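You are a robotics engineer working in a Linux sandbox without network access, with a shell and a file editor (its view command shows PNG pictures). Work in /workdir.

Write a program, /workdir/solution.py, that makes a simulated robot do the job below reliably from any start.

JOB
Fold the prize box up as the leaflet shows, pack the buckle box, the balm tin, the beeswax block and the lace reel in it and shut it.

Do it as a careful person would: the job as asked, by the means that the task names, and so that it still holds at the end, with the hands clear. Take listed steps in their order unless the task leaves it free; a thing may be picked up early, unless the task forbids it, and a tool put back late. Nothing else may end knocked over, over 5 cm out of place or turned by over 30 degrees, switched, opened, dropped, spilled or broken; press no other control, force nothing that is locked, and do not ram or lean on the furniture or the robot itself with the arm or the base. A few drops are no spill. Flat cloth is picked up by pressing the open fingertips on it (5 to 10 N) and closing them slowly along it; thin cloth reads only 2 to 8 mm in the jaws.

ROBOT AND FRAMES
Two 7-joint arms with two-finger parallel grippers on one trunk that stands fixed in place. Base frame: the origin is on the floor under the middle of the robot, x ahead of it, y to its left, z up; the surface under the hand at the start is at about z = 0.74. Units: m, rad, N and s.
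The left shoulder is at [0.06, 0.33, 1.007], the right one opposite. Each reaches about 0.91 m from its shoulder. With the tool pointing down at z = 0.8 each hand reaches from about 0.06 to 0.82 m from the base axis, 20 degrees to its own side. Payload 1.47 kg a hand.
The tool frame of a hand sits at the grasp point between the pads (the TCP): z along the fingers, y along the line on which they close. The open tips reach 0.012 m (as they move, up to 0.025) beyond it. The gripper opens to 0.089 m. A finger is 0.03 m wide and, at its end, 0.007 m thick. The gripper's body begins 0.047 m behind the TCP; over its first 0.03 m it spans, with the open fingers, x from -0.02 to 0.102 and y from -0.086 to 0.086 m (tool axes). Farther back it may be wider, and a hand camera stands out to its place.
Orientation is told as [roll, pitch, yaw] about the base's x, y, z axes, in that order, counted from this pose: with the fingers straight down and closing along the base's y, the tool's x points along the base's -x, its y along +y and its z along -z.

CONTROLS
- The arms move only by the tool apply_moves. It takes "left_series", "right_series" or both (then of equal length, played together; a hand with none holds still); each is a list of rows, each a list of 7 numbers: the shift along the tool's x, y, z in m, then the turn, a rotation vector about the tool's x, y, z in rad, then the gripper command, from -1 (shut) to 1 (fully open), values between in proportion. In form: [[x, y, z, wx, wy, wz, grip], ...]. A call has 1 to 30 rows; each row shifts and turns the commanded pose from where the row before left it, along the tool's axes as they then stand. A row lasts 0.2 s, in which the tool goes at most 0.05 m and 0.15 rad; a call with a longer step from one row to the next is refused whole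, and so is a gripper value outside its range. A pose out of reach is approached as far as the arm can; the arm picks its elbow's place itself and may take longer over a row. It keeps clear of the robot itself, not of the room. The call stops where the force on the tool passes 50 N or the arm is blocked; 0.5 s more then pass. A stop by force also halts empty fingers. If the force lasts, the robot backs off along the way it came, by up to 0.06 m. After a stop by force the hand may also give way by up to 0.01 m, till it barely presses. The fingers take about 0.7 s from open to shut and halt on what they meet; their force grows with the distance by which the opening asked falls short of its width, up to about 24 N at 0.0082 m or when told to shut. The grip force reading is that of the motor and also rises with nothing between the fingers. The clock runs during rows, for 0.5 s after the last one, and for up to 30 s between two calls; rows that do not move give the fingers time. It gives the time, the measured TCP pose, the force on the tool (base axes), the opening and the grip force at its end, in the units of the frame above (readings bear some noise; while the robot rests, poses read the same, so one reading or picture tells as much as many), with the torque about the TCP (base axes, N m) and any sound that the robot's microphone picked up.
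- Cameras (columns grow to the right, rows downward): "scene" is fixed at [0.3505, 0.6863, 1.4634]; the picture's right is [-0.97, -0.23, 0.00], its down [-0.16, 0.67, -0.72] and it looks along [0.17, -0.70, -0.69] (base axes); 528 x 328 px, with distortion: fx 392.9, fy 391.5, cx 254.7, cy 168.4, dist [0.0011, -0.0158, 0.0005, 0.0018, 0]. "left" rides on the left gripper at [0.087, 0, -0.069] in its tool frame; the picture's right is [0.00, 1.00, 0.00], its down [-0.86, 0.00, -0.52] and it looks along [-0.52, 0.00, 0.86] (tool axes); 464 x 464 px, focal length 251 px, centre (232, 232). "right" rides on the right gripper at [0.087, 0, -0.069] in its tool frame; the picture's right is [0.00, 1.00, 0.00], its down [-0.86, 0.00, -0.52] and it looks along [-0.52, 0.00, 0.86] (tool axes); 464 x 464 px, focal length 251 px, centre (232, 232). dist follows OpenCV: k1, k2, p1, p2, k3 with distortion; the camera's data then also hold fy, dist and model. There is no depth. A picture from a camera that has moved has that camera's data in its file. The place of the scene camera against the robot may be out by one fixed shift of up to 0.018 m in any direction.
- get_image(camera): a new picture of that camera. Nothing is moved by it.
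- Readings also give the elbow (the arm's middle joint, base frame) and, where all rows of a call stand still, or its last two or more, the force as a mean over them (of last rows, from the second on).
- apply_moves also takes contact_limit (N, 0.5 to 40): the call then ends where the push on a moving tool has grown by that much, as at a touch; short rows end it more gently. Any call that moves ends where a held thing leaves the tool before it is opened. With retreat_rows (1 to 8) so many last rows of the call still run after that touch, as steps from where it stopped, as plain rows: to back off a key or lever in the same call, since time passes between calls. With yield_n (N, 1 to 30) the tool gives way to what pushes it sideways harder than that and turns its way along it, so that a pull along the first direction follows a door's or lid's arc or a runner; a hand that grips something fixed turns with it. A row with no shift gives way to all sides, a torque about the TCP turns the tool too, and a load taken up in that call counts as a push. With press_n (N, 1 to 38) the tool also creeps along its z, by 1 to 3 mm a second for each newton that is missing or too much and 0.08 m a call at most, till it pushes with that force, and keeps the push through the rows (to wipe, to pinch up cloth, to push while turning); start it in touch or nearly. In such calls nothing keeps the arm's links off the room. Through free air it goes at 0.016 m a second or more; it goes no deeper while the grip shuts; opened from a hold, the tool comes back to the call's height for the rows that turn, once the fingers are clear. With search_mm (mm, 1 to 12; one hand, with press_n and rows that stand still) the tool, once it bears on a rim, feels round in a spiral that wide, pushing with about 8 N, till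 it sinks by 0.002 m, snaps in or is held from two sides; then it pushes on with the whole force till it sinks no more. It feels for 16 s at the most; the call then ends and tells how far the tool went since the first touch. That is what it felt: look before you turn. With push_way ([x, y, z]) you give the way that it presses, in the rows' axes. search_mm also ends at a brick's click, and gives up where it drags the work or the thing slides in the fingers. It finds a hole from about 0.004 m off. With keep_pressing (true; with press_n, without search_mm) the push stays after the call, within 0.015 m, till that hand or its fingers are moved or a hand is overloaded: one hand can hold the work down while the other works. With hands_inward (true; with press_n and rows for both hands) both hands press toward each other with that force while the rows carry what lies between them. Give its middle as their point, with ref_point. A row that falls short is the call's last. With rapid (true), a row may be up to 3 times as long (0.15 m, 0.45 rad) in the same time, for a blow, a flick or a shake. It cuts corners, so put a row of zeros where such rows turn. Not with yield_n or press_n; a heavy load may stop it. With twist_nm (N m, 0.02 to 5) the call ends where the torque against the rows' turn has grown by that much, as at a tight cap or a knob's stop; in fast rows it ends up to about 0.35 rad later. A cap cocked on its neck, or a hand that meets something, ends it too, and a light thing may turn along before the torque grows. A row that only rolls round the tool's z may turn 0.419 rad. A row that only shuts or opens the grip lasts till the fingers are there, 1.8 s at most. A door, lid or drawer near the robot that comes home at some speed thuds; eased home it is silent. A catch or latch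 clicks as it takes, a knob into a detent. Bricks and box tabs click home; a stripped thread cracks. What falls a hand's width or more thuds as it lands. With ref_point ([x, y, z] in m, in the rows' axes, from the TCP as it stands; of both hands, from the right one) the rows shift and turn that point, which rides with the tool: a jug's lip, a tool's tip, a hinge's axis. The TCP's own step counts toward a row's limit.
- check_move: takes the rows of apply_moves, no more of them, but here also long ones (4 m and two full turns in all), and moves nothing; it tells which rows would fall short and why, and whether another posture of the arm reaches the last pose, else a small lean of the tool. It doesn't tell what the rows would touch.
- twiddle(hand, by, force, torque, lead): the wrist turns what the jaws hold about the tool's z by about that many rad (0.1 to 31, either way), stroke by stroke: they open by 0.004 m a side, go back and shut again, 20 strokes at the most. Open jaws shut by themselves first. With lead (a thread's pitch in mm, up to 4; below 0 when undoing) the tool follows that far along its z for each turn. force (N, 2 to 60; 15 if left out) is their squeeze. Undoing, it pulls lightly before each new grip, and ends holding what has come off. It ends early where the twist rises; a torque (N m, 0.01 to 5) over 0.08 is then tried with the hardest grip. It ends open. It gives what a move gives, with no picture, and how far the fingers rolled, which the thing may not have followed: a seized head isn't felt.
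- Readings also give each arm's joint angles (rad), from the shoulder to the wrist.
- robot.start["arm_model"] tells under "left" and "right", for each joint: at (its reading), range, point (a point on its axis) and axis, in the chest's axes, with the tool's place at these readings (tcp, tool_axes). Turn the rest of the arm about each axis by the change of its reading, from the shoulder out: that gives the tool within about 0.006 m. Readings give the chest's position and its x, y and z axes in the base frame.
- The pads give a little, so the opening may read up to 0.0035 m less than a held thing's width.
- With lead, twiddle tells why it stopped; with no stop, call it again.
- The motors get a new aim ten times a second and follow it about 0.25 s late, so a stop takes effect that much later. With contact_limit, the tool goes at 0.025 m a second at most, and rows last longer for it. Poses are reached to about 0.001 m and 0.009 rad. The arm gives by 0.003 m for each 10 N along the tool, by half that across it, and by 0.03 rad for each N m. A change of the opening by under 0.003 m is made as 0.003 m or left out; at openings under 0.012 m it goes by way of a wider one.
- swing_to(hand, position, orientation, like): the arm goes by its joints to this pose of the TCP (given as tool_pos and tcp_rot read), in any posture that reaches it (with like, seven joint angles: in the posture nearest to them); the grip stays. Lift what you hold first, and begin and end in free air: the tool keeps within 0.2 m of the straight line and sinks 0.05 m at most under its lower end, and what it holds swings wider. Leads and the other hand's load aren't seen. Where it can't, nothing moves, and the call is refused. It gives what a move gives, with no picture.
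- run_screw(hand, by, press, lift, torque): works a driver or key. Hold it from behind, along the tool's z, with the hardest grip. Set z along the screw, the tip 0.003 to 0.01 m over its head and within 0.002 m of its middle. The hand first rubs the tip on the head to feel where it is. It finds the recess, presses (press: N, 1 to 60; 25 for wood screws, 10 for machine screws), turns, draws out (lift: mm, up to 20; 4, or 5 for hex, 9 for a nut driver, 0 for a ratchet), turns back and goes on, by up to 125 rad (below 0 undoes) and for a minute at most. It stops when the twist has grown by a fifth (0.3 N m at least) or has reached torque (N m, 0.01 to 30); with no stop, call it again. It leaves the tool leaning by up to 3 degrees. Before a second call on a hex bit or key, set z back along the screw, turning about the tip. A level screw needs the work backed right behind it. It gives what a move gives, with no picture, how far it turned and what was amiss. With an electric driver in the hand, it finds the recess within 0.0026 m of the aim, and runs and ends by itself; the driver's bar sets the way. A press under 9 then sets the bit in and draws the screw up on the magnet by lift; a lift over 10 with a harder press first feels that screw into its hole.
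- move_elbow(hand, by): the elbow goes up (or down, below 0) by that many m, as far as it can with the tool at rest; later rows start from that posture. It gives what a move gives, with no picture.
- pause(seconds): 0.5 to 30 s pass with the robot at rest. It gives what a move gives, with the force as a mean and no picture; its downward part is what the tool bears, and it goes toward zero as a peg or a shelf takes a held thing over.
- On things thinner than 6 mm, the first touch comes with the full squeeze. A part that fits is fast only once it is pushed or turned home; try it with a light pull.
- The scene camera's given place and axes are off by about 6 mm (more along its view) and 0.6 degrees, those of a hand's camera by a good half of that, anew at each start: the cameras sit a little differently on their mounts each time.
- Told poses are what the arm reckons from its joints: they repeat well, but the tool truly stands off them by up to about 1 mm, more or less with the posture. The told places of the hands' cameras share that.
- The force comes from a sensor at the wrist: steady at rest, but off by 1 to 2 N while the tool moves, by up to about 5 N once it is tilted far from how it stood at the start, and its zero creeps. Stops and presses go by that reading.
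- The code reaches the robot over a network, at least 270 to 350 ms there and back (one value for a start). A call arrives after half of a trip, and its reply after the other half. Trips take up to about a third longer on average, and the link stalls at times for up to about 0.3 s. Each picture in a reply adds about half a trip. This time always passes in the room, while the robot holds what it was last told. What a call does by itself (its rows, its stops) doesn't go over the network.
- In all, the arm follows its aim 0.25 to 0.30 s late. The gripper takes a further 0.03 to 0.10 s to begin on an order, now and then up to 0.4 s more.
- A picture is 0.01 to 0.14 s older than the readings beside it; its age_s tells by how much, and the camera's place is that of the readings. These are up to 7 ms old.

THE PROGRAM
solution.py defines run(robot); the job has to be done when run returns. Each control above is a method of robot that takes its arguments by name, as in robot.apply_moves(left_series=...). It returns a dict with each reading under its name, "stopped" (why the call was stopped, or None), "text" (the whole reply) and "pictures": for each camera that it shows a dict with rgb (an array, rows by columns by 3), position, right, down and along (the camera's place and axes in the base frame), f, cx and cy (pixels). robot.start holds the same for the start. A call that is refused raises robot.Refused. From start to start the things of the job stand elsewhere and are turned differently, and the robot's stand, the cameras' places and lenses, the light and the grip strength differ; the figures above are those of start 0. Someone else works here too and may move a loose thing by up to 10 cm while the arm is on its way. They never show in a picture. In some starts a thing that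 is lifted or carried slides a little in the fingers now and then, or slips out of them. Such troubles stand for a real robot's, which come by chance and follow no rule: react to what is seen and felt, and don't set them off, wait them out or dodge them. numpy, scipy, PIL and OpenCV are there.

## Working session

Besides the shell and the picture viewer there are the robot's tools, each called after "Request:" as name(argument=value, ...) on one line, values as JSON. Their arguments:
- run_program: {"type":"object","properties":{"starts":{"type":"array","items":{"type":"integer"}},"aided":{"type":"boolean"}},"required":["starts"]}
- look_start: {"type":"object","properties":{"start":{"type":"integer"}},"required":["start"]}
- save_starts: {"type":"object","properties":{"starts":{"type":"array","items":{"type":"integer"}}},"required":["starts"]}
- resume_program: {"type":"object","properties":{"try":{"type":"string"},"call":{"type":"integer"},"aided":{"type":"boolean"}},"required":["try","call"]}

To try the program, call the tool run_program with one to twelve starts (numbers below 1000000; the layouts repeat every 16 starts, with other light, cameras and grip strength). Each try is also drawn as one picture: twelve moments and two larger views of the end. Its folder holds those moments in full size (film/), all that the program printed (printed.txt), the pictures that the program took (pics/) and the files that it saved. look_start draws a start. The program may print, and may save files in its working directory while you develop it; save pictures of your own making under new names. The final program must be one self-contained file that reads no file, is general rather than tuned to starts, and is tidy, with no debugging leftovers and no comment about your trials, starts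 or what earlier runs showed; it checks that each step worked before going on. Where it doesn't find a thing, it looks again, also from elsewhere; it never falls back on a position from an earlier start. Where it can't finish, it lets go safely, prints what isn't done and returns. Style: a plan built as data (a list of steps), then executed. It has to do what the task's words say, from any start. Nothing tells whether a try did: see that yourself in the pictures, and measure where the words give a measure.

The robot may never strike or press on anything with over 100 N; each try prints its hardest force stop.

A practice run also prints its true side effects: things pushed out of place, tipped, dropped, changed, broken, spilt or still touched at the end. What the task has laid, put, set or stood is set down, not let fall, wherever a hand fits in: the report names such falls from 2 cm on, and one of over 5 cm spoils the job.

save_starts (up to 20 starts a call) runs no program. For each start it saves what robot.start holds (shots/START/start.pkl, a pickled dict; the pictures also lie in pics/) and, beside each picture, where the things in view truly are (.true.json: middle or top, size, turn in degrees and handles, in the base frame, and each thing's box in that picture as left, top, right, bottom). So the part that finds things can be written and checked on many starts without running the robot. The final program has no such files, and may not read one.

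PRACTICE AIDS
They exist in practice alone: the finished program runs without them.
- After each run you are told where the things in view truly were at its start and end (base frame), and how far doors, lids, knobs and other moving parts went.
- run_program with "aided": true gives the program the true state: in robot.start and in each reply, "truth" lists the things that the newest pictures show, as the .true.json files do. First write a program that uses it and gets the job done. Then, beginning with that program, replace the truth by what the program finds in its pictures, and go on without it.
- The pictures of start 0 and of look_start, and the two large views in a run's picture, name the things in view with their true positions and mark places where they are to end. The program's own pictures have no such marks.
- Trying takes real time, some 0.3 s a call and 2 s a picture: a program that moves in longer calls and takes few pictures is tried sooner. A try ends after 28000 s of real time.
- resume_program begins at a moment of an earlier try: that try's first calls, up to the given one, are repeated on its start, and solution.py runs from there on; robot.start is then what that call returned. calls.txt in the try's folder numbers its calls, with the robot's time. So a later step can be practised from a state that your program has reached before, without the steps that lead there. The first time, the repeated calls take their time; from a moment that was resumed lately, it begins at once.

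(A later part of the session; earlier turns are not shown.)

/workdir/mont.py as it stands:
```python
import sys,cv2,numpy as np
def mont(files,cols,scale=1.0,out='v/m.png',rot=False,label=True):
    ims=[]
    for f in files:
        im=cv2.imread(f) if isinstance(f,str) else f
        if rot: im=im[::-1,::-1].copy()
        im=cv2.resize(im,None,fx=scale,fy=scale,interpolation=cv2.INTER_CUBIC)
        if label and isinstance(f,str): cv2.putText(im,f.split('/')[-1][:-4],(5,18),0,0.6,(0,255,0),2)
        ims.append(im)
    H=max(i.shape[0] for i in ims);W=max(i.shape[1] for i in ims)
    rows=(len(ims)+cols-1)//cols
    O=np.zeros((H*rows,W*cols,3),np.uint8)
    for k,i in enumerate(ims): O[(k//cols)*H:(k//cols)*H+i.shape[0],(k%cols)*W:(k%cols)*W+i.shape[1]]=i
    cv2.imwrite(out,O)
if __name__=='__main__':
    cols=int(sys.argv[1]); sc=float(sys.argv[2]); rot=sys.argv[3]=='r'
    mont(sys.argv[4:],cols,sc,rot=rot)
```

Request:
run_program(starts=[2004,2005,2006,2007,2008,2009,2010,2011,2012,2013,2014,2015])

```text
start 2004: the program ran to its end; ended at 943 s after 380 calls; force stops 0; side effects: none; picture: runs/077_start2004/film.png
truly, at the start (base frame, m): prize box middle [0.524, -0.051, 0.741], turned -161.0 degrees; buckle box middle [0.615, 0.403, 0.762], turned -39.0 degrees; prize box inside top [0.524, -0.052, 0.743], turned -161.0 degrees; balm tin middle [0.546, 0.317, 0.762], turned -39.0 degrees; beeswax block middle [0.624, 0.255, 0.761], turned -39.0 degrees; lace reel middle [0.693, 0.341, 0.762], turned -39.0 degrees; prize box front wall middle [0.491, 0.045, 0.741], turned to -0.0 degrees (shut 90.0, open 0.0); prize box wall top middle [0.482, 0.071, 0.741], turned to -0.0 degrees (shut 90.0, open 0.0); prize box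 right front ear middle [0.381, 0.009, 0.741], turned to -0.0 degrees (shut 90.0, open 0.0); prize box inner wall middle [0.473, 0.097, 0.741], turned to -0.0 degrees (shut 90.0, open 0.0); prize box right side middle [0.414, -0.088, 0.741], turned to 0.0 degrees (shut 90.0, open 0.0); prize box left front ear middle [0.6, 0.084, 0.741], turned to -0.0 degrees (shut 90.0, open 0.0); prize box left side middle [0.634, -0.013, 0.741], turned to 0.0 degrees (shut 90.0, open 0.0); prize box back wall middle [0.556, -0.147, 0.741], turned to -0.0 degrees (shut 90.0, open 0.0); small prize board middle [0.623, 0.333, 0.746], turned -39.0 degrees; prize box right back ear middle [0.447, -0.184, 0.741], turned to 0.0 degrees (shut 90.0, open 0.0)
truly, at the end (base frame, m): prize box middle [0.497, -0.035, 0.741], turned 180.0 degrees; lace reel middle [0.454, -0.012, 0.753], turned 6.0 degrees; prize box back wall middle [0.497, -0.113, 0.766], turned to 87.4 degrees (shut 90.0, open 0.0); prize box lid middle [0.497, -0.042, 0.791], turned to 92.2 degrees (shut 90.0, open 0.0); prize box left side middle [0.589, -0.036, 0.766], turned to 89.2 degrees (shut 90.0, open 0.0); small prize board middle [0.623, 0.333, 0.746], turned -39.0 degrees; prize box right lid wing middle [0.411, -0.038, 0.772], turned to 92.3 degrees (shut 90.0, open 0.0); prize box right side middle [0.406, -0.034, 0.766], turned to 89.4 degrees (shut 90.0, open 0.0); prize box wall top middle [0.498, 0.038, 0.791], turned to 89.3 degrees (shut 90.0, open 0.0); prize box inner wall middle [0.498, 0.035, 0.766], turned to 89.9 degrees (shut 90.0, open 0.0); prize box front wall middle [0.498, 0.042, 0.766], turned to 89.4 degrees (shut 90.0, open 0.0)
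truly, parts that move: prize box front wall turns from 90 (shut) to 0 (open) degrees: -0 at the start, -0 to 90.8 on the way, 89.4 at the end; prize box wall top turns from 90 (shut) to 0 (open) degrees: -0 at the start, -0.2 to 98 on the way, 89.3 at the end; prize box right front ear turns from 90 (shut) to 0 (open) degrees: -0 at the start, -48.1 to 145.5 on the way, 89.6 at the end; prize box inner wall turns from 90 (shut) to 0 (open) degrees: -0 at the start, -0.6 to 108.6 on the way, 89.9 at the end; prize box right side turns from 90 (shut) to 0 (open) degrees: 0 at the start, 0 to 151.6 on the way, 89.4 at the end; prize box left front ear turns from 90 (shut) to 0 (open) degrees: -0 at the start, -59.2 to 142.5 on the way, 89.6 at the end; prize box left side turns from 90 (shut) to 0 (open) degrees: 0 at the start, 0 to 154.8 on the way, 89.2 at the end; prize box back wall turns from 90 (shut) to 0 (open) degrees: -0 at the start, -0.3 to 90.5 on the way, 87.4 at the end

start 2005: the program ran to its end; ended at 890 s after 361 calls; force stops 0; side effects: none; picture: runs/077_start2005/film.png
truly, at the start (base frame, m): prize box middle [0.469, -0.156, 0.741], turned -111.0 degrees; buckle box middle [0.633, 0.221, 0.762], turned -136.0 degrees; prize box inside top [0.47, -0.157, 0.743], turned -111.0 degrees; balm tin middle [0.556, 0.3, 0.762], turned -136.0 degrees; beeswax block middle [0.484, 0.23, 0.761], turned -136.0 degrees; lace reel middle [0.561, 0.152, 0.762], turned -136.0 degrees; small prize board middle [0.562, 0.222, 0.746], turned -136.0 degrees; prize box front wall middle [0.374, -0.121, 0.741], turned to -0.0 degrees (shut 90.0, open 0.0); prize box wall top middle [0.348, -0.111, 0.741], turned to -0.0 degrees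 (shut 90.0, open 0.0); prize box inner wall middle [0.322, -0.101, 0.741], turned to -0.0 degrees (shut 90.0, open 0.0); prize box left front ear middle [0.414, -0.012, 0.741], turned to -0.0 degrees (shut 90.0, open 0.0); prize box right front ear middle [0.332, -0.229, 0.741], turned to -0.0 degrees (shut 90.0, open 0.0); prize box left side middle [0.509, -0.048, 0.741], turned to 0.0 degrees (shut 90.0, open 0.0); prize box right side middle [0.428, -0.265, 0.741], turned to 0.0 degrees (shut 90.0, open 0.0); prize box back wall middle [0.563, -0.192, 0.741], turned to -0.0 degrees (shut 90.0, open 0.0); prize box left back ear middle [0.604, -0.083, 0.741], turned to 0.0 degrees (shut 90.0, open 0.0)
truly, at the end (base frame, m): lace reel middle [0.313, -0.085, 0.753], turned -91.0 degrees; prize box back wall middle [0.357, -0.188, 0.766], turned to 87.5 degrees (shut 90.0, open 0.0); prize box lid middle [0.358, -0.117, 0.79], turned to 93.0 degrees (shut 90.0, open 0.0); prize box left side middle [0.449, -0.111, 0.766], turned to 89.9 degrees (shut 90.0, open 0.0); prize box right lid wing middle [0.272, -0.114, 0.771], turned to 92.7 degrees (shut 90.0, open 0.0); prize box right side middle [0.266, -0.109, 0.766], turned to 89.3 degrees (shut 90.0, open 0.0); prize box wall top middle [0.358, -0.037, 0.791], turned to 88.3 degrees (shut 90.0, open 0.0); small prize board middle [0.562, 0.222, 0.746], turned -136.0 degrees; prize box inner wall middle [0.358, -0.04, 0.767], turned to 90.9 degrees (shut 90.0, open 0.0); prize box front wall middle [0.358, -0.033, 0.766], turned to 89.4 degrees (shut 90.0, open 0.0)
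truly, parts that move: prize box front wall turns from 90 (shut) to 0 (open) degrees: -0 at the start, -0 to 90.7 on the way, 89.4 at the end; prize box wall top turns from 90 (shut) to 0 (open) degrees: -0 at the start, -1 to 98 on the way, 88.3 at the end; prize box inner wall turns from 90 (shut) to 0 (open) degrees: -0 at the start, -1.7 to 104.7 on the way, 90.9 at the end; prize box left front ear turns from 90 (shut) to 0 (open) degrees: -0 at the start, -56.5 to 145.9 on the way, 89.6 at the end; prize box right front ear turns from 90 (shut) to 0 (open) degrees: -0 at the start, -54 to 139.1 on the way, 89.6 at the end; prize box left side turns from 90 (shut) to 0 (open) degrees: 0 at the start, 0 to 154 on the way, 89.9 at the end; prize box right side turns from 90 (shut) to 0 (open) degrees: 0 at the start, 0 to 153.3 on the way, 89.3 at the end; prize box back wall turns from 90 (shut) to 0 (open) degrees: -0 at the start, -0.3 to 90.5 on the way, 87.5 at the end

start 2006: the program ran to its end; ended at 959 s after 387 calls; force stops 0; side effects: none; picture: runs/077_start2006/film.png
truly, at the start (base frame, m): prize box middle [0.367, -0.328, 0.741], turned -153.0 degrees; buckle box middle [0.571, 0.062, 0.762], turned -118.0 degrees; prize box inside top [0.368, -0.33, 0.743], turned -153.0 degrees; balm tin middle [0.474, 0.115, 0.762], turned -118.0 degrees; beeswax block middle [0.427, 0.027, 0.761], turned -118.0 degrees; lace reel middle [0.524, -0.026, 0.762], turned -118.0 degrees; small prize board middle [0.503, 0.042, 0.746], turned -118.0 degrees; prize box left side middle [0.47, -0.275, 0.741], turned to 0.0 degrees (shut 90.0, open 0.0); prize box left back ear middle [0.516, -0.365, 0.741], turned to 0.0 degrees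 (shut 90.0, open 0.0); prize box back wall middle [0.414, -0.418, 0.741], turned to -0.0 degrees (shut 90.0, open 0.0); prize box left lid wing middle [0.553, -0.458, 0.741], turned to 0.0 degrees (shut 90.0, open 0.0); prize box left front ear middle [0.423, -0.184, 0.741], turned to -0.0 degrees (shut 90.0, open 0.0); prize box lid middle [0.458, -0.504, 0.741], turned to 0.0 degrees (shut 90.0, open 0.0); prize box front wall middle [0.321, -0.238, 0.741], turned to -0.0 degrees (shut 90.0, open 0.0); prize box wall top middle [0.308, -0.214, 0.741], turned to -0.0 degrees (shut 90.0, open 0.0); prize box right side middle [0.264, -0.382, 0.741], turned to 0.0 degrees (shut 90.0, open 0.0)
truly, at the end (base frame, m): prize box middle [0.4, -0.187, 0.741], turned 168.0 degrees; lace reel middle [0.364, -0.153, 0.753], turned -85.0 degrees; prize box back wall middle [0.384, -0.263, 0.766], turned to 87.5 degrees (shut 90.0, open 0.0); prize box lid middle [0.399, -0.194, 0.79], turned to 93.0 degrees (shut 90.0, open 0.0); prize box left side middle [0.49, -0.207, 0.766], turned to 89.7 degrees (shut 90.0, open 0.0); small prize board middle [0.503, 0.042, 0.746], turned -118.0 degrees; prize box right lid wing middle [0.316, -0.173, 0.771], turned to 94.0 degrees (shut 90.0, open 0.0); prize box right side middle [0.311, -0.168, 0.766], turned to 89.3 degrees (shut 90.0, open 0.0); prize box wall top middle [0.416, -0.116, 0.791], turned to 88.1 degrees (shut 90.0, open 0.0); prize box inner wall middle [0.415, -0.119, 0.767], turned to 91.1 degrees (shut 90.0, open 0.0); prize box front wall middle [0.417, -0.112, 0.766], turned to 89.4 degrees (shut 90.0, open 0.0)
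truly, parts that move: prize box left side turns from 90 (shut) to 0 (open) degrees: 0 at the start, 0 to 151.8 on the way, 89.7 at the end; prize box left back ear turns from 90 (shut) to 0 (open) degrees: 0 at the start, -49 to 145.8 on the way, 89.4 at the end; prize box back wall turns from 90 (shut) to 0 (open) degrees: -0 at the start, -0.1 to 90.5 on the way, 87.5 at the end; prize box left lid wing turns from 90 (shut) to 0 (open) degrees: 0 at the start, 0 to 154 on the way, 91.8 at the end; prize box left front ear turns from 90 (shut) to 0 (open) degrees: -0 at the start, -49.1 to 146 on the way, 89.6 at the end; prize box lid turns from 90 (shut) to 0 (open) degrees: 0 at the start, -2.7 to 93 on the way, 93 at the end; prize box front wall turns from 90 (shut) to 0 (open) degrees: -0 at the start, -0 to 90.8 on the way, 89.4 at the end; prize box wall top turns from 90 (shut) to 0 (open) degrees: -0 at the start, -0 to 98 on the way, 88.1 at the end

start 2007: the program ran to its end; ended at 923 s after 357 calls; force stops 0; side effects: none; picture: runs/077_start2007/film.png
truly, at the start (base frame, m): prize box middle [0.453, -0.13, 0.741], turned -95.0 degrees; buckle box middle [0.713, 0.156, 0.762], turned -164.0 degrees; prize box inside top [0.455, -0.13, 0.743], turned -95.0 degrees; balm tin middle [0.683, 0.262, 0.762], turned -164.0 degrees; beeswax block middle [0.587, 0.235, 0.761], turned -164.0 degrees; lace reel middle [0.616, 0.129, 0.762], turned -164.0 degrees; prize box front wall middle [0.353, -0.121, 0.741], turned to -0.0 degrees (shut 90.0, open 0.0); prize box right side middle [0.443, -0.246, 0.741], turned to 0.0 degrees (shut 90.0, open 0.0); prize box back wall middle [0.554, -0.139, 0.741], turned to -0.0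 degrees (shut 90.0, open 0.0); prize box wall top middle [0.325, -0.119, 0.741], turned to -0.0 degrees (shut 90.0, open 0.0); prize box left side middle [0.464, -0.015, 0.741], turned to 0.0 degrees (shut 90.0, open 0.0); prize box right front ear middle [0.341, -0.237, 0.741], turned to -0.0 degrees (shut 90.0, open 0.0); prize box inner wall middle [0.298, -0.116, 0.741], turned to -0.0 degrees (shut 90.0, open 0.0); prize box right back ear middle [0.543, -0.255, 0.741], turned to 0.0 degrees (shut 90.0, open 0.0); prize box left front ear middle [0.362, -0.005, 0.741], turned to -0.0 degrees (shut 90.0, open 0.0); prize box left back ear middle [0.564, -0.024, 0.741], turned to 0.0 degrees (shut 90.0, open 0.0)
truly, at the end (base frame, m): prize box middle [0.442, -0.153, 0.741], turned 180.0 degrees; lace reel middle [0.396, -0.127, 0.753], turned -119.0 degrees; prize box back wall middle [0.441, -0.231, 0.766], turned to 87.5 degrees (shut 90.0, open 0.0); prize box lid middle [0.442, -0.16, 0.79], turned to 93.1 degrees (shut 90.0, open 0.0); prize box left side middle [0.533, -0.154, 0.766], turned to 89.9 degrees (shut 90.0, open 0.0); prize box right lid wing middle [0.356, -0.157, 0.771], turned to 94.8 degrees (shut 90.0, open 0.0); prize box right side middle [0.35, -0.153, 0.766], turned to 89.3 degrees (shut 90.0, open 0.0); prize box wall top middle [0.442, -0.08, 0.791], turned to 87.5 degrees (shut 90.0, open 0.0); prize box inner wall middle [0.442, -0.083, 0.767], turned to 91.6 degrees (shut 90.0, open 0.0); prize box front wall middle [0.442, -0.076, 0.766], turned to 89.4 degrees (shut 90.0, open 0.0); small prize board middle [0.651, 0.191, 0.746], turned -164.0 degrees; box leaflet middle [0.933, -0.289, 0.873], turned -106.0 degrees
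truly, parts that move: prize box front wall turns from 90 (shut) to 0 (open) degrees: -0 at the start, -0 to 91.1 on the way, 89.4 at the end; prize box right side turns from 90 (shut) to 0 (open) degrees: 0 at the start, 0 to 154.9 on the way, 89.3 at the end; prize box back wall turns from 90 (shut) to 0 (open) degrees: -0 at the start, -0 to 90.5 on the way, 87.5 at the end; prize box wall top turns from 90 (shut) to 0 (open) degrees: -0 at the start, -0.1 to 97.3 on the way, 87.5 at the end; prize box left side turns from 90 (shut) to 0 (open) degrees: 0 at the start, 0 to 153.1 on the way, 89.9 at the end; prize box right front ear turns from 90 (shut) to 0 (open) degrees: -0 at the start, -59.7 to 140.3 on the way, 89.6 at the end; prize box inner wall turns from 90 (shut) to 0 (open) degrees: -0 at the start, -0.5 to 108.6 on the way, 91.6 at the end; prize box right back ear turns from 90 (shut) to 0 (open) degrees: 0 at the start, -59.7 to 145.5 on the way, 89.4 at the end

start 2008: the program ran to its end; ended at 942 s after 381 calls; force stops 0; side effects: none; picture: runs/077_start2008/film.png
truly, at the start (base frame, m): prize box middle [0.566, -0.111, 0.741], turned -171.0 degrees; buckle box middle [0.703, 0.243, 0.762], turned -172.0 degrees; prize box inside top [0.566, -0.113, 0.743], turned -171.0 degrees; balm tin middle [0.688, 0.352, 0.762], turned -172.0 degrees; beeswax block middle [0.589, 0.338, 0.761], turned -172.0 degrees; lace reel middle [0.604, 0.229, 0.762], turned -172.0 degrees; prize box right side middle [0.451, -0.129, 0.741], turned to 0.0 degrees (shut 90.0, open 0.0); prize box right front ear middle [0.436, -0.027, 0.741], turned to -0.0 degrees (shut 90.0, open 0.0); prize box front wall middle [0.551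, -0.011, 0.741], turned to -0.0 degrees (shut 90.0, open 0.0); prize box right back ear middle [0.467, -0.228, 0.741], turned to 0.0 degrees (shut 90.0, open 0.0); prize box wall top middle [0.547, 0.017, 0.741], turned to -0.0 degrees (shut 90.0, open 0.0); small prize board middle [0.647, 0.285, 0.746], turned -172.0 degrees; prize box inner wall middle [0.542, 0.044, 0.741], turned to -0.0 degrees (shut 90.0, open 0.0); prize box back wall middle [0.582, -0.211, 0.741], turned to -0.0 degrees (shut 90.0, open 0.0); prize box left side middle [0.681, -0.093, 0.741], turned to 0.0 degrees (shut 90.0, open 0.0); prize box right lid wing middle [0.492, -0.325, 0.741], turned to 0.0 degrees (shut 90.0, open 0.0)
truly, at the end (base frame, m): prize box middle [0.49, -0.049, 0.741], turned 180.0 degrees; lace reel middle [0.446, -0.027, 0.753], turned -127.0 degrees; prize box back wall middle [0.49, -0.126, 0.766], turned to 87.4 degrees (shut 90.0, open 0.0); prize box lid middle [0.49, -0.056, 0.791], turned to 92.3 degrees (shut 90.0, open 0.0); prize box left side middle [0.582, -0.049, 0.766], turned to 89.4 degrees (shut 90.0, open 0.0); small prize board middle [0.647, 0.285, 0.746], turned -172.0 degrees; prize box right lid wing middle [0.405, -0.053, 0.772], turned to 93.6 degrees (shut 90.0, open 0.0); prize box right side middle [0.399, -0.049, 0.766], turned to 89.2 degrees (shut 90.0, open 0.0); prize box wall top middle [0.491, 0.025, 0.791], turned to 89.0 degrees (shut 90.0, open 0.0); prize box inner wall middle [0.491, 0.021, 0.767], turned to 90.2 degrees (shut 90.0, open 0.0); prize box front wall middle [0.491, 0.028, 0.766], turned to 89.4 degrees (shut 90.0, open 0.0)
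truly, parts that move: prize box right side turns from 90 (shut) to 0 (open) degrees: 0 at the start, 0 to 154.1 on the way, 89.2 at the end; prize box right front ear turns from 90 (shut) to 0 (open) degrees: -0 at the start, -56.8 to 142.5 on the way, 89.6 at the end; prize box front wall turns from 90 (shut) to 0 (open) degrees: -0 at the start, -0 to 90.8 on the way, 89.4 at the end; prize box right back ear turns from 90 (shut) to 0 (open) degrees: 0 at the start, -56.8 to 144.5 on the way, 89.4 at the end; prize box wall top turns from 90 (shut) to 0 (open) degrees: -0 at the start, -0 to 97.9 on the way, 89 at the end; prize box inner wall turns from 90 (shut) to 0 (open) degrees: -0 at the start, -0 to 109.3 on the way, 90.2 at the end; prize box back wall turns from 90 (shut) to 0 (open) degrees: -0 at the start, -0 to 90.5 on the way, 87.4 at the end; prize box left side turns from 90 (shut) to 0 (open) degrees: 0 at the start, 0 to 155 on the way, 89.4 at the end

start 2009: the program ran to its end; ended at 958 s after 392 calls; force stops 0; side effects: none; picture: runs/077_start2009/film.png
truly, at the start (base frame, m): prize box middle [0.541, -0.158, 0.741], turned 159.0 degrees; buckle box middle [0.742, 0.161, 0.762], turned 126.0 degrees; prize box inside top [0.54, -0.159, 0.743], turned 159.0 degrees; balm tin middle [0.831, 0.226, 0.762], turned 126.0 degrees; beeswax block middle [0.772, 0.307, 0.761], turned 126.0 degrees; lace reel middle [0.683, 0.242, 0.762], turned 126.0 degrees; prize box right side middle [0.432, -0.117, 0.741], turned to 0.0 degrees (shut 90.0, open 0.0); prize box right back ear middle [0.397, -0.211, 0.741], turned to 0.0 degrees (shut 90.0, open 0.0); prize box right front ear middle [0.469, -0.021, 0.741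], turned to -0.0 degrees (shut 90.0, open 0.0); prize box back wall middle [0.505, -0.252, 0.741], turned to -0.0 degrees (shut 90.0, open 0.0); prize box front wall middle [0.577, -0.063, 0.741], turned to -0.0 degrees (shut 90.0, open 0.0); prize box wall top middle [0.587, -0.037, 0.741], turned to -0.0 degrees (shut 90.0, open 0.0); prize box inner wall middle [0.596, -0.011, 0.741], turned to -0.0 degrees (shut 90.0, open 0.0); prize box right lid wing middle [0.372, -0.308, 0.741], turned to 0.0 degrees (shut 90.0, open 0.0); prize box left side middle [0.65, -0.199, 0.741], turned to 0.0 degrees (shut 90.0, open 0.0); prize box lid middle [0.472, -0.342, 0.741], turned to -0.0 degrees (shut 90.0, open 0.0)
truly, at the end (base frame, m): lace reel middle [0.448, -0.065, 0.753], turned 171.0 degrees; prize box back wall middle [0.491, -0.168, 0.766], turned to 87.4 degrees (shut 90.0, open 0.0); prize box lid middle [0.491, -0.097, 0.791], turned to 92.4 degrees (shut 90.0, open 0.0); prize box left side middle [0.583, -0.091, 0.766], turned to 89.4 degrees (shut 90.0, open 0.0); prize box right lid wing middle [0.405, -0.094, 0.772], turned to 92.8 degrees (shut 90.0, open 0.0); prize box right side middle [0.399, -0.09, 0.766], turned to 89.2 degrees (shut 90.0, open 0.0); prize box wall top middle [0.491, -0.017, 0.791], turned to 88.2 degrees (shut 90.0, open 0.0); prize box inner wall middle [0.491, -0.021, 0.767], turned to 91.0 degrees (shut 90.0, open 0.0); prize box front wall middle [0.491, -0.013, 0.766], turned to 89.4 degrees (shut 90.0, open 0.0); small prize board middle [0.753, 0.231, 0.746], turned 126.0 degrees
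truly, parts that move: prize box right side turns from 90 (shut) to 0 (open) degrees: 0 at the start, 0 to 153 on the way, 89.2 at the end; prize box right back ear turns from 90 (shut) to 0 (open) degrees: 0 at the start, -53 to 144.2 on the way, 89.4 at the end; prize box right front ear turns from 90 (shut) to 0 (open) degrees: -0 at the start, -53 to 142.6 on the way, 89.6 at the end; prize box back wall turns from 90 (shut) to 0 (open) degrees: -0 at the start, -0.3 to 90.5 on the way, 87.4 at the end; prize box front wall turns from 90 (shut) to 0 (open) degrees: -0 at the start, -0 to 90.8 on the way, 89.4 at the end; prize box wall top turns from 90 (shut) to 0 (open) degrees: -0 at the start, -0.2 to 98.1 on the way, 88.2 at the end; prize box inner wall turns from 90 (shut) to 0 (open) degrees: -0 at the start, -0.7 to 104.1 on the way, 91 at the end; prize box right lid wing turns from 90 (shut) to 0 (open) degrees: 0 at the start, 0 to 155.4 on the way, 92.8 at the end

start 2010: the program ran to its end; ended at 951 s after 377 calls; force stops 1, the hardest at 50 N; side effects: none; picture: runs/077_start2010/film.png
truly, at the start (base frame, m): prize box middle [0.48, -0.256, 0.741], turned -134.0 degrees; buckle box middle [0.504, 0.136, 0.762], turned -96.0 degrees; prize box inside top [0.482, -0.257, 0.743], turned -134.0 degrees; balm tin middle [0.394, 0.147, 0.762], turned -96.0 degrees; beeswax block middle [0.384, 0.047, 0.761], turned -96.0 degrees; lace reel middle [0.494, 0.036, 0.762], turned -96.0 degrees; small prize board middle [0.449, 0.091, 0.746], turned -96.0 degrees; prize box back wall middle [0.553, -0.327, 0.741], turned to -0.0 degrees (shut 90.0, open 0.0); prize box right side middle [0.399, -0.339, 0.741],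 turned to 0.0 degrees (shut 90.0, open 0.0); prize box right back ear middle [0.472, -0.41, 0.741], turned to 0.0 degrees (shut 90.0, open 0.0); prize box front wall middle [0.408, -0.186, 0.741], turned to -0.0 degrees (shut 90.0, open 0.0); prize box lid middle [0.622, -0.394, 0.741], turned to 0.0 degrees (shut 90.0, open 0.0); prize box right front ear middle [0.326, -0.268, 0.741], turned to -0.0 degrees (shut 90.0, open 0.0); prize box left side middle [0.561, -0.173, 0.741], turned to 0.0 degrees (shut 90.0, open 0.0); prize box right lid wing middle [0.55, -0.472, 0.741], turned to 0.0 degrees (shut 90.0, open 0.0); prize box left back ear middle [0.633, -0.243, 0.741], turned to 0.0 degrees (shut 90.0, open 0.0)
truly, at the end (base frame, m): prize box middle [0.401, -0.186, 0.741], turned 180.0 degrees; lace reel middle [0.357, -0.162, 0.753], turned -51.0 degrees; prize box back wall middle [0.4, -0.263, 0.766], turned to 87.4 degrees (shut 90.0, open 0.0); small prize board middle [0.449, 0.091, 0.746], turned -96.0 degrees; prize box lid middle [0.401, -0.193, 0.791], turned to 92.5 degrees (shut 90.0, open 0.0); prize box left side middle [0.493, -0.186, 0.766], turned to 89.2 degrees (shut 90.0, open 0.0); prize box right lid wing middle [0.315, -0.19, 0.772], turned to 93.8 degrees (shut 90.0, open 0.0); prize box right side middle [0.309, -0.185, 0.766], turned to 89.2 degrees (shut 90.0, open 0.0); prize box wall top middle [0.401, -0.112, 0.791], turned to 87.8 degrees (shut 90.0, open 0.0); prize box inner wall middle [0.401, -0.116, 0.767], turned to 91.4 degrees (shut 90.0, open 0.0); prize box front wall middle [0.401, -0.109, 0.766], turned to 89.4 degrees (shut 90.0, open 0.0); box leaflet middle [0.884, -0.286, 0.873], turned -84.0 degrees
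truly, parts that move: prize box back wall turns from 90 (shut) to 0 (open) degrees: -0 at the start, -0.4 to 90.5 on the way, 87.4 at the end; prize box right side turns from 90 (shut) to 0 (open) degrees: 0 at the start, 0 to 153.7 on the way, 89.2 at the end; prize box right back ear turns from 90 (shut) to 0 (open) degrees: 0 at the start, -55.7 to 142.2 on the way, 89.4 at the end; prize box front wall turns from 90 (shut) to 0 (open) degrees: -0 at the start, -0 to 90.8 on the way, 89.4 at the end; prize box lid turns from 90 (shut) to 0 (open) degrees: 0 at the start, -3 to 92.5 on the way, 92.5 at the end; prize box right front ear turns from 90 (shut) to 0 (open) degrees: -0 at the start, -55.8 to 142.7 on the way, 89.6 at the end; prize box left side turns from 90 (shut) to 0 (open) degrees: 0 at the start, 0 to 154 on the way, 89.2 at the end; prize box right lid wing turns from 90 (shut) to 0 (open) degrees: 0 at the start, 0 to 157 on the way, 93.8 at the end

start 2011: the program ran to its end; ended at 911 s after 368 calls; force stops 0; side effects: none; picture: runs/077_start2011/film.png
truly, at the start (base frame, m): prize box middle [0.411, -0.125, 0.741], turned -90.0 degrees; buckle box middle [0.55, 0.165, 0.762], turned -147.0 degrees; prize box inside top [0.412, -0.125, 0.743], turned -90.0 degrees; balm tin middle [0.491, 0.258, 0.762], turned -147.0 degrees; beeswax block middle [0.407, 0.203, 0.761], turned -147.0 degrees; lace reel middle [0.466, 0.111, 0.762], turned -147.0 degrees; small prize board middle [0.481, 0.18, 0.746], turned -147.0 degrees; prize box back wall middle [0.512, -0.125, 0.741], turned to -0.0 degrees (shut 90.0, open 0.0); prize box left side middle [0.41, -0.009, 0.741], turned to 0.0 degrees (shut 90.0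, open 0.0); prize box right side middle [0.411, -0.241, 0.741], turned to 0.0 degrees (shut 90.0, open 0.0); prize box left back ear middle [0.511, -0.009, 0.741], turned to 0.0 degrees (shut 90.0, open 0.0); prize box right back ear middle [0.512, -0.241, 0.741], turned to 0.0 degrees (shut 90.0, open 0.0); prize box front wall middle [0.309, -0.125, 0.741], turned to -0.0 degrees (shut 90.0, open 0.0); prize box lid middle [0.608, -0.124, 0.741], turned to 0.0 degrees (shut 90.0, open 0.0); prize box wall top middle [0.282, -0.125, 0.741], turned to -0.0 degrees (shut 90.0, open 0.0); prize box left front ear middle [0.308, -0.009, 0.741], turned to -0.0 degrees (shut 90.0, open 0.0)
truly, at the end (base frame, m): prize box middle [0.384, -0.147, 0.741], turned 180.0 degrees; lace reel middle [0.341, -0.125, 0.753], turned -103.0 degrees; prize box back wall middle [0.383, -0.225, 0.766], turned to 87.4 degrees (shut 90.0, open 0.0); prize box lid middle [0.384, -0.154, 0.79], turned to 92.7 degrees (shut 90.0, open 0.0); prize box left side middle [0.476, -0.147, 0.766], turned to 89.3 degrees (shut 90.0, open 0.0); small prize board middle [0.481, 0.18, 0.746], turned -147.0 degrees; prize box right lid wing middle [0.297, -0.151, 0.772], turned to 91.8 degrees (shut 90.0, open 0.0); prize box right side middle [0.292, -0.147, 0.766], turned to 89.3 degrees (shut 90.0, open 0.0); prize box wall top middle [0.384, -0.073, 0.791], turned to 87.5 degrees (shut 90.0, open 0.0); prize box inner wall middle [0.384, -0.077, 0.767], turned to 91.7 degrees (shut 90.0, open 0.0); prize box front wall middle [0.384, -0.07, 0.766], turned to 89.4 degrees (shut 90.0, open 0.0); box leaflet middle [0.834, -0.266, 0.873], turned -99.0 degrees
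truly, parts that move: prize box back wall turns from 90 (shut) to 0 (open) degrees: -0 at the start, -0.2 to 90.5 on the way, 87.4 at the end; prize box left side turns from 90 (shut) to 0 (open) degrees: 0 at the start, 0 to 152.2 on the way, 89.3 at the end; prize box right side turns from 90 (shut) to 0 (open) degrees: 0 at the start, 0 to 154.3 on the way, 89.3 at the end; prize box left back ear turns from 90 (shut) to 0 (open) degrees: 0 at the start, -50.4 to 142.7 on the way, 89.4 at the end; prize box right back ear turns from 90 (shut) to 0 (open) degrees: 0 at the start, -57.6 to 144.6 on the way, 89.4 at the end; prize box front wall turns from 90 (shut) to 0 (open) degrees: -0 at the start, -0 to 90.7 on the way, 89.4 at the end; prize box lid turns from 90 (shut) to 0 (open) degrees: 0 at the start, -2.6 to 92.7 on the way, 92.7 at the end; prize box wall top turns from 90 (shut) to 0 (open) degrees: -0 at the start, -0 to 98.2 on the way, 87.5 at the end

start 2012: the program ran to its end; ended at 908 s after 368 calls; force stops 0; side effects: none; picture: runs/077_start2012/film.png
truly, at the start (base frame, m): prize box middle [0.41, -0.201, 0.741], turned -68.0 degrees; buckle box middle [0.571, 0.085, 0.762], turned 95.0 degrees; prize box inside top [0.412, -0.2, 0.743], turned -68.0 degrees; balm tin middle [0.681, 0.094, 0.762], turned 95.0 degrees; beeswax block middle [0.673, 0.194, 0.761], turned 95.0 degrees; lace reel middle [0.563, 0.185, 0.762], turned 95.0 degrees; prize box right back ear middle [0.547, -0.271, 0.741], turned to 0.0 degrees (shut 90.0, open 0.0); prize box right lid wing middle [0.635, -0.225, 0.741], turned to 0.0 degrees (shut 90.0, open 0.0); prize box right side middle [0.453, -0.309, 0.741], turned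 to 0.0 degrees (shut 90.0, open 0.0); prize box back wall middle [0.504, -0.163, 0.741], turned to -0.0 degrees (shut 90.0, open 0.0); prize box lid middle [0.594, -0.128, 0.741], turned to 0.0 degrees (shut 90.0, open 0.0); prize box right front ear middle [0.358, -0.346, 0.741], turned to -0.0 degrees (shut 90.0, open 0.0); small prize board middle [0.617, 0.139, 0.746], turned 95.0 degrees; prize box lid flap middle [0.679, -0.094, 0.741], turned to 0.0 degrees (shut 90.0, open 0.0); prize box front wall middle [0.316, -0.238, 0.741], turned to -0.0 degrees (shut 90.0, open 0.0); box leaflet middle [0.891, -0.17, 0.873], turned -83.0 degrees
truly, at the end (base frame, m): lace reel middle [0.337, -0.113, 0.753], turned 138.0 degrees; prize box back wall middle [0.38, -0.217, 0.766], turned to 87.4 degrees (shut 90.0, open 0.0); prize box lid middle [0.38, -0.146, 0.791], turned to 92.5 degrees (shut 90.0, open 0.0); prize box left side middle [0.472, -0.14, 0.766], turned to 90.1 degrees (shut 90.0, open 0.0); prize box right lid wing middle [0.294, -0.142, 0.772], turned to 92.4 degrees (shut 90.0, open 0.0); prize box right side middle [0.289, -0.138, 0.766], turned to 89.2 degrees (shut 90.0, open 0.0); prize box wall top middle [0.381, -0.066, 0.791], turned to 88.6 degrees (shut 90.0, open 0.0); prize box inner wall middle [0.381, -0.069, 0.767], turned to 90.6 degrees (shut 90.0, open 0.0); prize box front wall middle [0.381, -0.062, 0.766], turned to 89.4 degrees (shut 90.0, open 0.0); small prize board middle [0.617, 0.139, 0.746], turned 95.0 degrees
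truly, parts that move: prize box right back ear turns from 90 (shut) to 0 (open) degrees: 0 at the start, -53.5 to 143 on the way, 89.4 at the end; prize box right lid wing turns from 90 (shut) to 0 (open) degrees: 0 at the start, 0 to 154.8 on the way, 92.4 at the end; prize box right side turns from 90 (shut) to 0 (open) degrees: 0 at the start, 0 to 153.1 on the way, 89.2 at the end; prize box back wall turns from 90 (shut) to 0 (open) degrees: -0 at the start, -0.2 to 90.5 on the way, 87.4 at the end; prize box lid turns from 90 (shut) to 0 (open) degrees: 0 at the start, -2.3 to 92.5 on the way, 92.5 at the end; prize box right front ear turns from 90 (shut) to 0 (open) degrees: -0 at the start, -53.5 to 137.3 on the way, 89.6 at the end; prize box lid flap turns from 90 (shut) to 0 (open) degrees: 0 at the start, 0 to 125.4 on the way, 87.1 at the end; prize box front wall turns from 90 (shut) to 0 (open) degrees: -0 at the start, -0 to 90.6 on the way, 89.4 at the end

start 2013: the program ran to its end; ended at 966 s after 385 calls; force stops 0; side effects: none; picture: runs/077_start2013/film.png
truly, at the start (base frame, m): prize box middle [0.493, -0.141, 0.741], turned -109.0 degrees; buckle box middle [0.765, 0.209, 0.762], turned -105.0 degrees; prize box inside top [0.495, -0.142, 0.743], turned -109.0 degrees; balm tin middle [0.659, 0.237, 0.762], turned -105.0 degrees; beeswax block middle [0.633, 0.141, 0.761], turned -105.0 degrees; lace reel middle [0.739, 0.112, 0.762], turned -105.0 degrees; prize box right front ear middle [0.359, -0.218, 0.741], turned to -0.0 degrees (shut 90.0, open 0.0); prize box right side middle [0.455, -0.251, 0.741], turned to 0.0 degrees (shut 90.0, open 0.0); prize box front wall middle [0.397, -0.108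, 0.741], turned to -0.0 degrees (shut 90.0, open 0.0); prize box wall top middle [0.371, -0.099, 0.741], turned to -0.0 degrees (shut 90.0, open 0.0); prize box inner wall middle [0.345, -0.09, 0.741], turned to -0.0 degrees (shut 90.0, open 0.0); prize box right back ear middle [0.551, -0.284, 0.741], turned to 0.0 degrees (shut 90.0, open 0.0); prize box back wall middle [0.589, -0.174, 0.741], turned to -0.0 degrees (shut 90.0, open 0.0); prize box left front ear middle [0.434, 0.002, 0.741], turned to -0.0 degrees (shut 90.0, open 0.0); prize box left side middle [0.531, -0.031, 0.741], turned to 0.0 degrees (shut 90.0, open 0.0); prize box left back ear middle [0.626, -0.064, 0.741], turned to 0.0 degrees (shut 90.0, open 0.0)
truly, at the end (base frame, m): lace reel middle [0.41, -0.108, 0.753], turned 150.0 degrees; prize box back wall middle [0.453, -0.211, 0.766], turned to 87.4 degrees (shut 90.0, open 0.0); prize box lid middle [0.453, -0.141, 0.791], turned to 92.3 degrees (shut 90.0, open 0.0); prize box left side middle [0.545, -0.134, 0.766], turned to 89.2 degrees (shut 90.0, open 0.0); prize box right lid wing middle [0.367, -0.137, 0.772], turned to 93.0 degrees (shut 90.0, open 0.0); prize box right side middle [0.361, -0.133, 0.766], turned to 89.2 degrees (shut 90.0, open 0.0); prize box wall top middle [0.454, -0.06, 0.791], turned to 87.2 degrees (shut 90.0, open 0.0); prize box inner wall middle [0.454, -0.064, 0.767], turned to 91.9 degrees (shut 90.0, open 0.0); prize box front wall middle [0.454, -0.057, 0.766], turned to 89.4 degrees (shut 90.0, open 0.0); small prize board middle [0.703, 0.173, 0.746], turned -105.0 degrees
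truly, parts that move: prize box right front ear turns from 90 (shut) to 0 (open) degrees: -0 at the start, -56 to 147.6 on the way, 89.6 at the end; prize box right side turns from 90 (shut) to 0 (open) degrees: 0 at the start, 0 to 153.8 on the way, 89.2 at the end; prize box front wall turns from 90 (shut) to 0 (open) degrees: -0 at the start, -0 to 90.7 on the way, 89.4 at the end; prize box wall top turns from 90 (shut) to 0 (open) degrees: -0 at the start, -0 to 97.9 on the way, 87.2 at the end; prize box inner wall turns from 90 (shut) to 0 (open) degrees: -0 at the start, -0.4 to 107 on the way, 91.9 at the end; prize box right back ear turns from 90 (shut) to 0 (open) degrees: 0 at the start, -56 to 146.5 on the way, 89.4 at the end; prize box back wall turns from 90 (shut) to 0 (open) degrees: -0 at the start, -0 to 90.5 on the way, 87.4 at the end; prize box left front ear turns from 90 (shut) to 0 (open) degrees: -0 at the start, -54.8 to 140.5 on the way, 89.6 at the end
pack the balm tin: the balm tin has been moved

start 2014: the program ran to its end; ended at 970 s after 398 calls; force stops 0; side effects: none; picture: runs/077_start2014/film.png
truly, at the start (base frame, m): prize box middle [0.599, -0.127, 0.741], turned 136.0 degrees; buckle box middle [0.624, 0.175, 0.762], turned 47.0 degrees; prize box inside top [0.598, -0.129, 0.743], turned 136.0 degrees; balm tin middle [0.705, 0.1, 0.762], turned 47.0 degrees; beeswax block middle [0.773, 0.174, 0.761], turned 47.0 degrees; lace reel middle [0.692, 0.248, 0.762], turned 47.0 degrees; prize box right back ear middle [0.446, -0.118, 0.741], turned to 0.0 degrees (shut 90.0, open 0.0); prize box right lid wing middle [0.383, -0.197, 0.741], turned to 0.0 degrees (shut 90.0, open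 0.0); prize box back wall middle [0.528, -0.2, 0.741], turned to -0.0 degrees (shut 90.0, open 0.0); prize box lid middle [0.461, -0.269, 0.741], turned to -0.0 degrees (shut 90.0, open 0.0); prize box right side middle [0.516, -0.046, 0.741], turned to 0.0 degrees (shut 90.0, open 0.0); prize box lid flap middle [0.397, -0.334, 0.741], turned to 0.0 degrees (shut 90.0, open 0.0); prize box left back ear middle [0.612, -0.28, 0.741], turned to 0.0 degrees (shut 90.0, open 0.0); prize box left lid wing middle [0.535, -0.345, 0.741], turned to 0.0 degrees (shut 90.0, open 0.0); prize box right front ear middle [0.587, 0.027, 0.741], turned to -0.0 degrees (shut 90.0, open 0.0); prize box front wall middle [0.67, -0.055, 0.741], turned to -0.0 degrees (shut 90.0, open 0.0)
truly, at the end (base frame, m): lace reel middle [0.456, -0.079, 0.753], turned 92.0 degrees; prize box back wall middle [0.501, -0.181, 0.766], turned to 87.4 degrees (shut 90.0, open 0.0); prize box lid middle [0.501, -0.111, 0.791], turned to 91.8 degrees (shut 90.0, open 0.0); prize box left side middle [0.593, -0.104, 0.766], turned to 89.7 degrees (shut 90.0, open 0.0); prize box right lid wing middle [0.415, -0.108, 0.773], turned to 92.3 degrees (shut 90.0, open 0.0); prize box right side middle [0.409, -0.104, 0.766], turned to 89.1 degrees (shut 90.0, open 0.0); prize box wall top middle [0.501, -0.03, 0.791], turned to 87.7 degrees (shut 90.0, open 0.0); prize box inner wall middle [0.501, -0.034, 0.767], turned to 91.4 degrees (shut 90.0, open 0.0); prize box front wall middle [0.501, -0.027, 0.766], turned to 89.4 degrees (shut 90.0, open 0.0); small prize board middle [0.695, 0.177, 0.746], turned 47.0 degrees
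truly, parts that move: prize box right back ear turns from 90 (shut) to 0 (open) degrees: 0 at the start, -55.8 to 143.4 on the way, 89.4 at the end; prize box right lid wing turns from 90 (shut) to 0 (open) degrees: 0 at the start, 0 to 154.5 on the way, 92.3 at the end; prize box back wall turns from 90 (shut) to 0 (open) degrees: -0 at the start, -0.2 to 90.5 on the way, 87.4 at the end; prize box lid turns from 90 (shut) to 0 (open) degrees: -0 at the start, -3 to 91.9 on the way, 91.8 at the end; prize box right side turns from 90 (shut) to 0 (open) degrees: 0 at the start, 0 to 153.8 on the way, 89.1 at the end; prize box lid flap turns from 90 (shut) to 0 (open) degrees: 0 at the start, 0 to 124.3 on the way, 87.7 at the end; prize box left back ear turns from 90 (shut) to 0 (open) degrees: 0 at the start, -56.9 to 148.6 on the way, 89.4 at the end; prize box left lid wing turns from 90 (shut) to 0 (open) degrees: 0 at the start, 0 to 153.7 on the way, 91.6 at the end

start 2015: the program ran to its end; ended at 1025 s after 401 calls; force stops 0; side effects: none; picture: runs/077_start2015/film.png
truly, at the start (base frame, m): prize box middle [0.459, -0.035, 0.741], turned -147.0 degrees; buckle box middle [0.631, 0.281, 0.762], turned -144.0 degrees; prize box inside top [0.46, -0.036, 0.743], turned -147.0 degrees; balm tin middle [0.566, 0.37, 0.762], turned -144.0 degrees; beeswax block middle [0.485, 0.311, 0.761], turned -144.0 degrees; lace reel middle [0.55, 0.222, 0.762], turned -144.0 degrees; prize box left side middle [0.557, 0.029, 0.741], turned to 0.0 degrees (shut 90.0, open 0.0); prize box left back ear middle [0.611, -0.056, 0.741], turned to 0.0 degrees (shut 90.0, open 0.0); prize box back wall middle [0.515, -0.119, 0.741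], turned to -0.0 degrees (shut 90.0, open 0.0); prize box left front ear middle [0.501, 0.115, 0.741], turned to -0.0 degrees (shut 90.0, open 0.0); prize box left lid wing middle [0.657, -0.145, 0.741], turned to 0.0 degrees (shut 90.0, open 0.0); prize box front wall middle [0.404, 0.05, 0.741], turned to -0.0 degrees (shut 90.0, open 0.0); prize box lid middle [0.567, -0.2, 0.741], turned to 0.0 degrees (shut 90.0, open 0.0); prize box wall top middle [0.389, 0.074, 0.741], turned to -0.0 degrees (shut 90.0, open 0.0); prize box right side middle [0.362, -0.098, 0.741], turned to 0.0 degrees (shut 90.0, open 0.0); prize box right back ear middle [0.417, -0.182, 0.741], turned to 0.0 degrees (shut 90.0, open 0.0)
truly, at the end (base frame, m): lace reel middle [0.34, -0.097, 0.753], turned -99.0 degrees; prize box back wall middle [0.386, -0.2, 0.766], turned to 87.4 degrees (shut 90.0, open 0.0); prize box lid middle [0.387, -0.129, 0.79], turned to 92.7 degrees (shut 90.0, open 0.0); prize box left side middle [0.478, -0.122, 0.766], turned to 89.9 degrees (shut 90.0, open 0.0); prize box right lid wing middle [0.3, -0.126, 0.772], turned to 92.9 degrees (shut 90.0, open 0.0); prize box right side middle [0.295, -0.122, 0.766], turned to 89.3 degrees (shut 90.0, open 0.0); prize box wall top middle [0.387, -0.048, 0.791], turned to 89.1 degrees (shut 90.0, open 0.0); small prize board middle [0.561, 0.292, 0.746], turned -144.0 degrees; prize box inner wall middle [0.387, -0.052, 0.766], turned to 90.0 degrees (shut 90.0, open 0.0); prize box front wall middle [0.387, -0.045, 0.766], turned to 89.4 degrees (shut 90.0, open 0.0); box leaflet middle [0.855, -0.133, 0.873], turned -76.0 degrees
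truly, parts that move: prize box left side turns from 90 (shut) to 0 (open) degrees: 0 at the start, 0 to 154.1 on the way, 89.9 at the end; prize box left back ear turns from 90 (shut) to 0 (open) degrees: 0 at the start, -57.1 to 148.3 on the way, 89.4 at the end; prize box back wall turns from 90 (shut) to 0 (open) degrees: -0 at the start, -0.1 to 90.5 on the way, 87.4 at the end; prize box left front ear turns from 90 (shut) to 0 (open) degrees: -0 at the start, -57.1 to 143.8 on the way, 89.6 at the end; prize box left lid wing turns from 90 (shut) to 0 (open) degrees: 0 at the start, 0 to 154.8 on the way, 92.4 at the end; prize box front wall turns from 90 (shut) to 0 (open) degrees: -0 at the start, -0 to 90.8 on the way, 89.4 at the end; prize box lid turns from 90 (shut) to 0 (open) degrees: 0 at the start, -2.7 to 92.7 on the way, 92.7 at the end; prize box wall top turns from 90 (shut) to 0 (open) degrees: -0 at the start, -0.8 to 97.8 on the way, 89.1 at the end
pack the balm tin: the balm tin has been moved
```

```bash
cd /workdir && cmp solution.py old/final_077.py && echo same && ls runs | tail -15 && ls runs/077_start2004 && ls runs/077_start2004/pics | tail -12 && cat runs/077_start2004/printed.txt && cat off.py | head -40
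```

```text
same
076_start161
076_start162
076_start163
077_start2004
077_start2005
077_start2006
077_start2007
077_start2008
077_start2009
077_start2010
077_start2011
077_start2012
077_start2013
077_start2014
077_start2015
calls.txt
film
film.png
pics
printed.txt
solution.py
399_left.json
399_left.png
402_left.json
402_left.png
408_right.json
408_right.png
427_right.json
427_right.png
429_right.json
429_right.png
433_right.json
433_right.png
for f in ('motion','see','route','skills','job'): exec(open(f'src/{f}.py').read())
import pickle,glob,time,sys
from mont import mont
np.set_printoptions(precision=1,suppress=True,linewidth=200)
SH={'right side':'RS','left side':'LS','right front ear':'RFE','left front ear':'LFE','right back ear':'RBE','left back ear':'LBE','front wall':'FW','wall top':'WT','inner wall':'IW','back wall':'BW','lid':'LID','flap':'FL','right wing':'RW','left wing':'LW'}
TN={k:'prize box '+{'flap':'lid flap','right wing':'right lid wing','left wing':'left lid wing'}.get(k,k) for k in SH}
def load(run):
    P=pickle.load(open(glob.glob(f'runs/{run}*/pics.pkl')[0],'rb'))
    for p in P:
        p['picture']['rgb']=cv2.imdecode(p['picture']['rgb'],-1); T=p['T']
        if 'prize box' in T:
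            t=T['prize box']; p['true']=Box(Frame(1000*t['centre'][0],1000*t['centre'][1],wrap(t['yaw'],-130)),{k:T[v]['now'] for k,v in TN.items() if v in T})
        p['belief']=Box(Frame(*p['place']),p['angles'])
    return P
def view(p,mount=None): return View(p['hand'],p['picture'],p['mount'] if mount is None else mount)
def draw(v,box,what='rgb',k=2,crop=None):
    im=v.rgb[...,::-1] if what=='rgb' else np.dstack([np.clip((v.shade+0.9)/1.2,0,1)*255]*3)
    im=cv2.resize(im.astype(np.uint8),None,fx=k,fy=k,interpolation=cv2.INTER_CUBIC)
    if box is not None:
        for x,y in box.visible(v)[2]: cv2.circle(im,(int((x+.5)*k*16-8),int((y+.5)*k*16-8)),14,(0,0,255),-1,cv2.LINE_AA,4)
    return im[crop[0]*k:crop[1]*k] if crop else im
```

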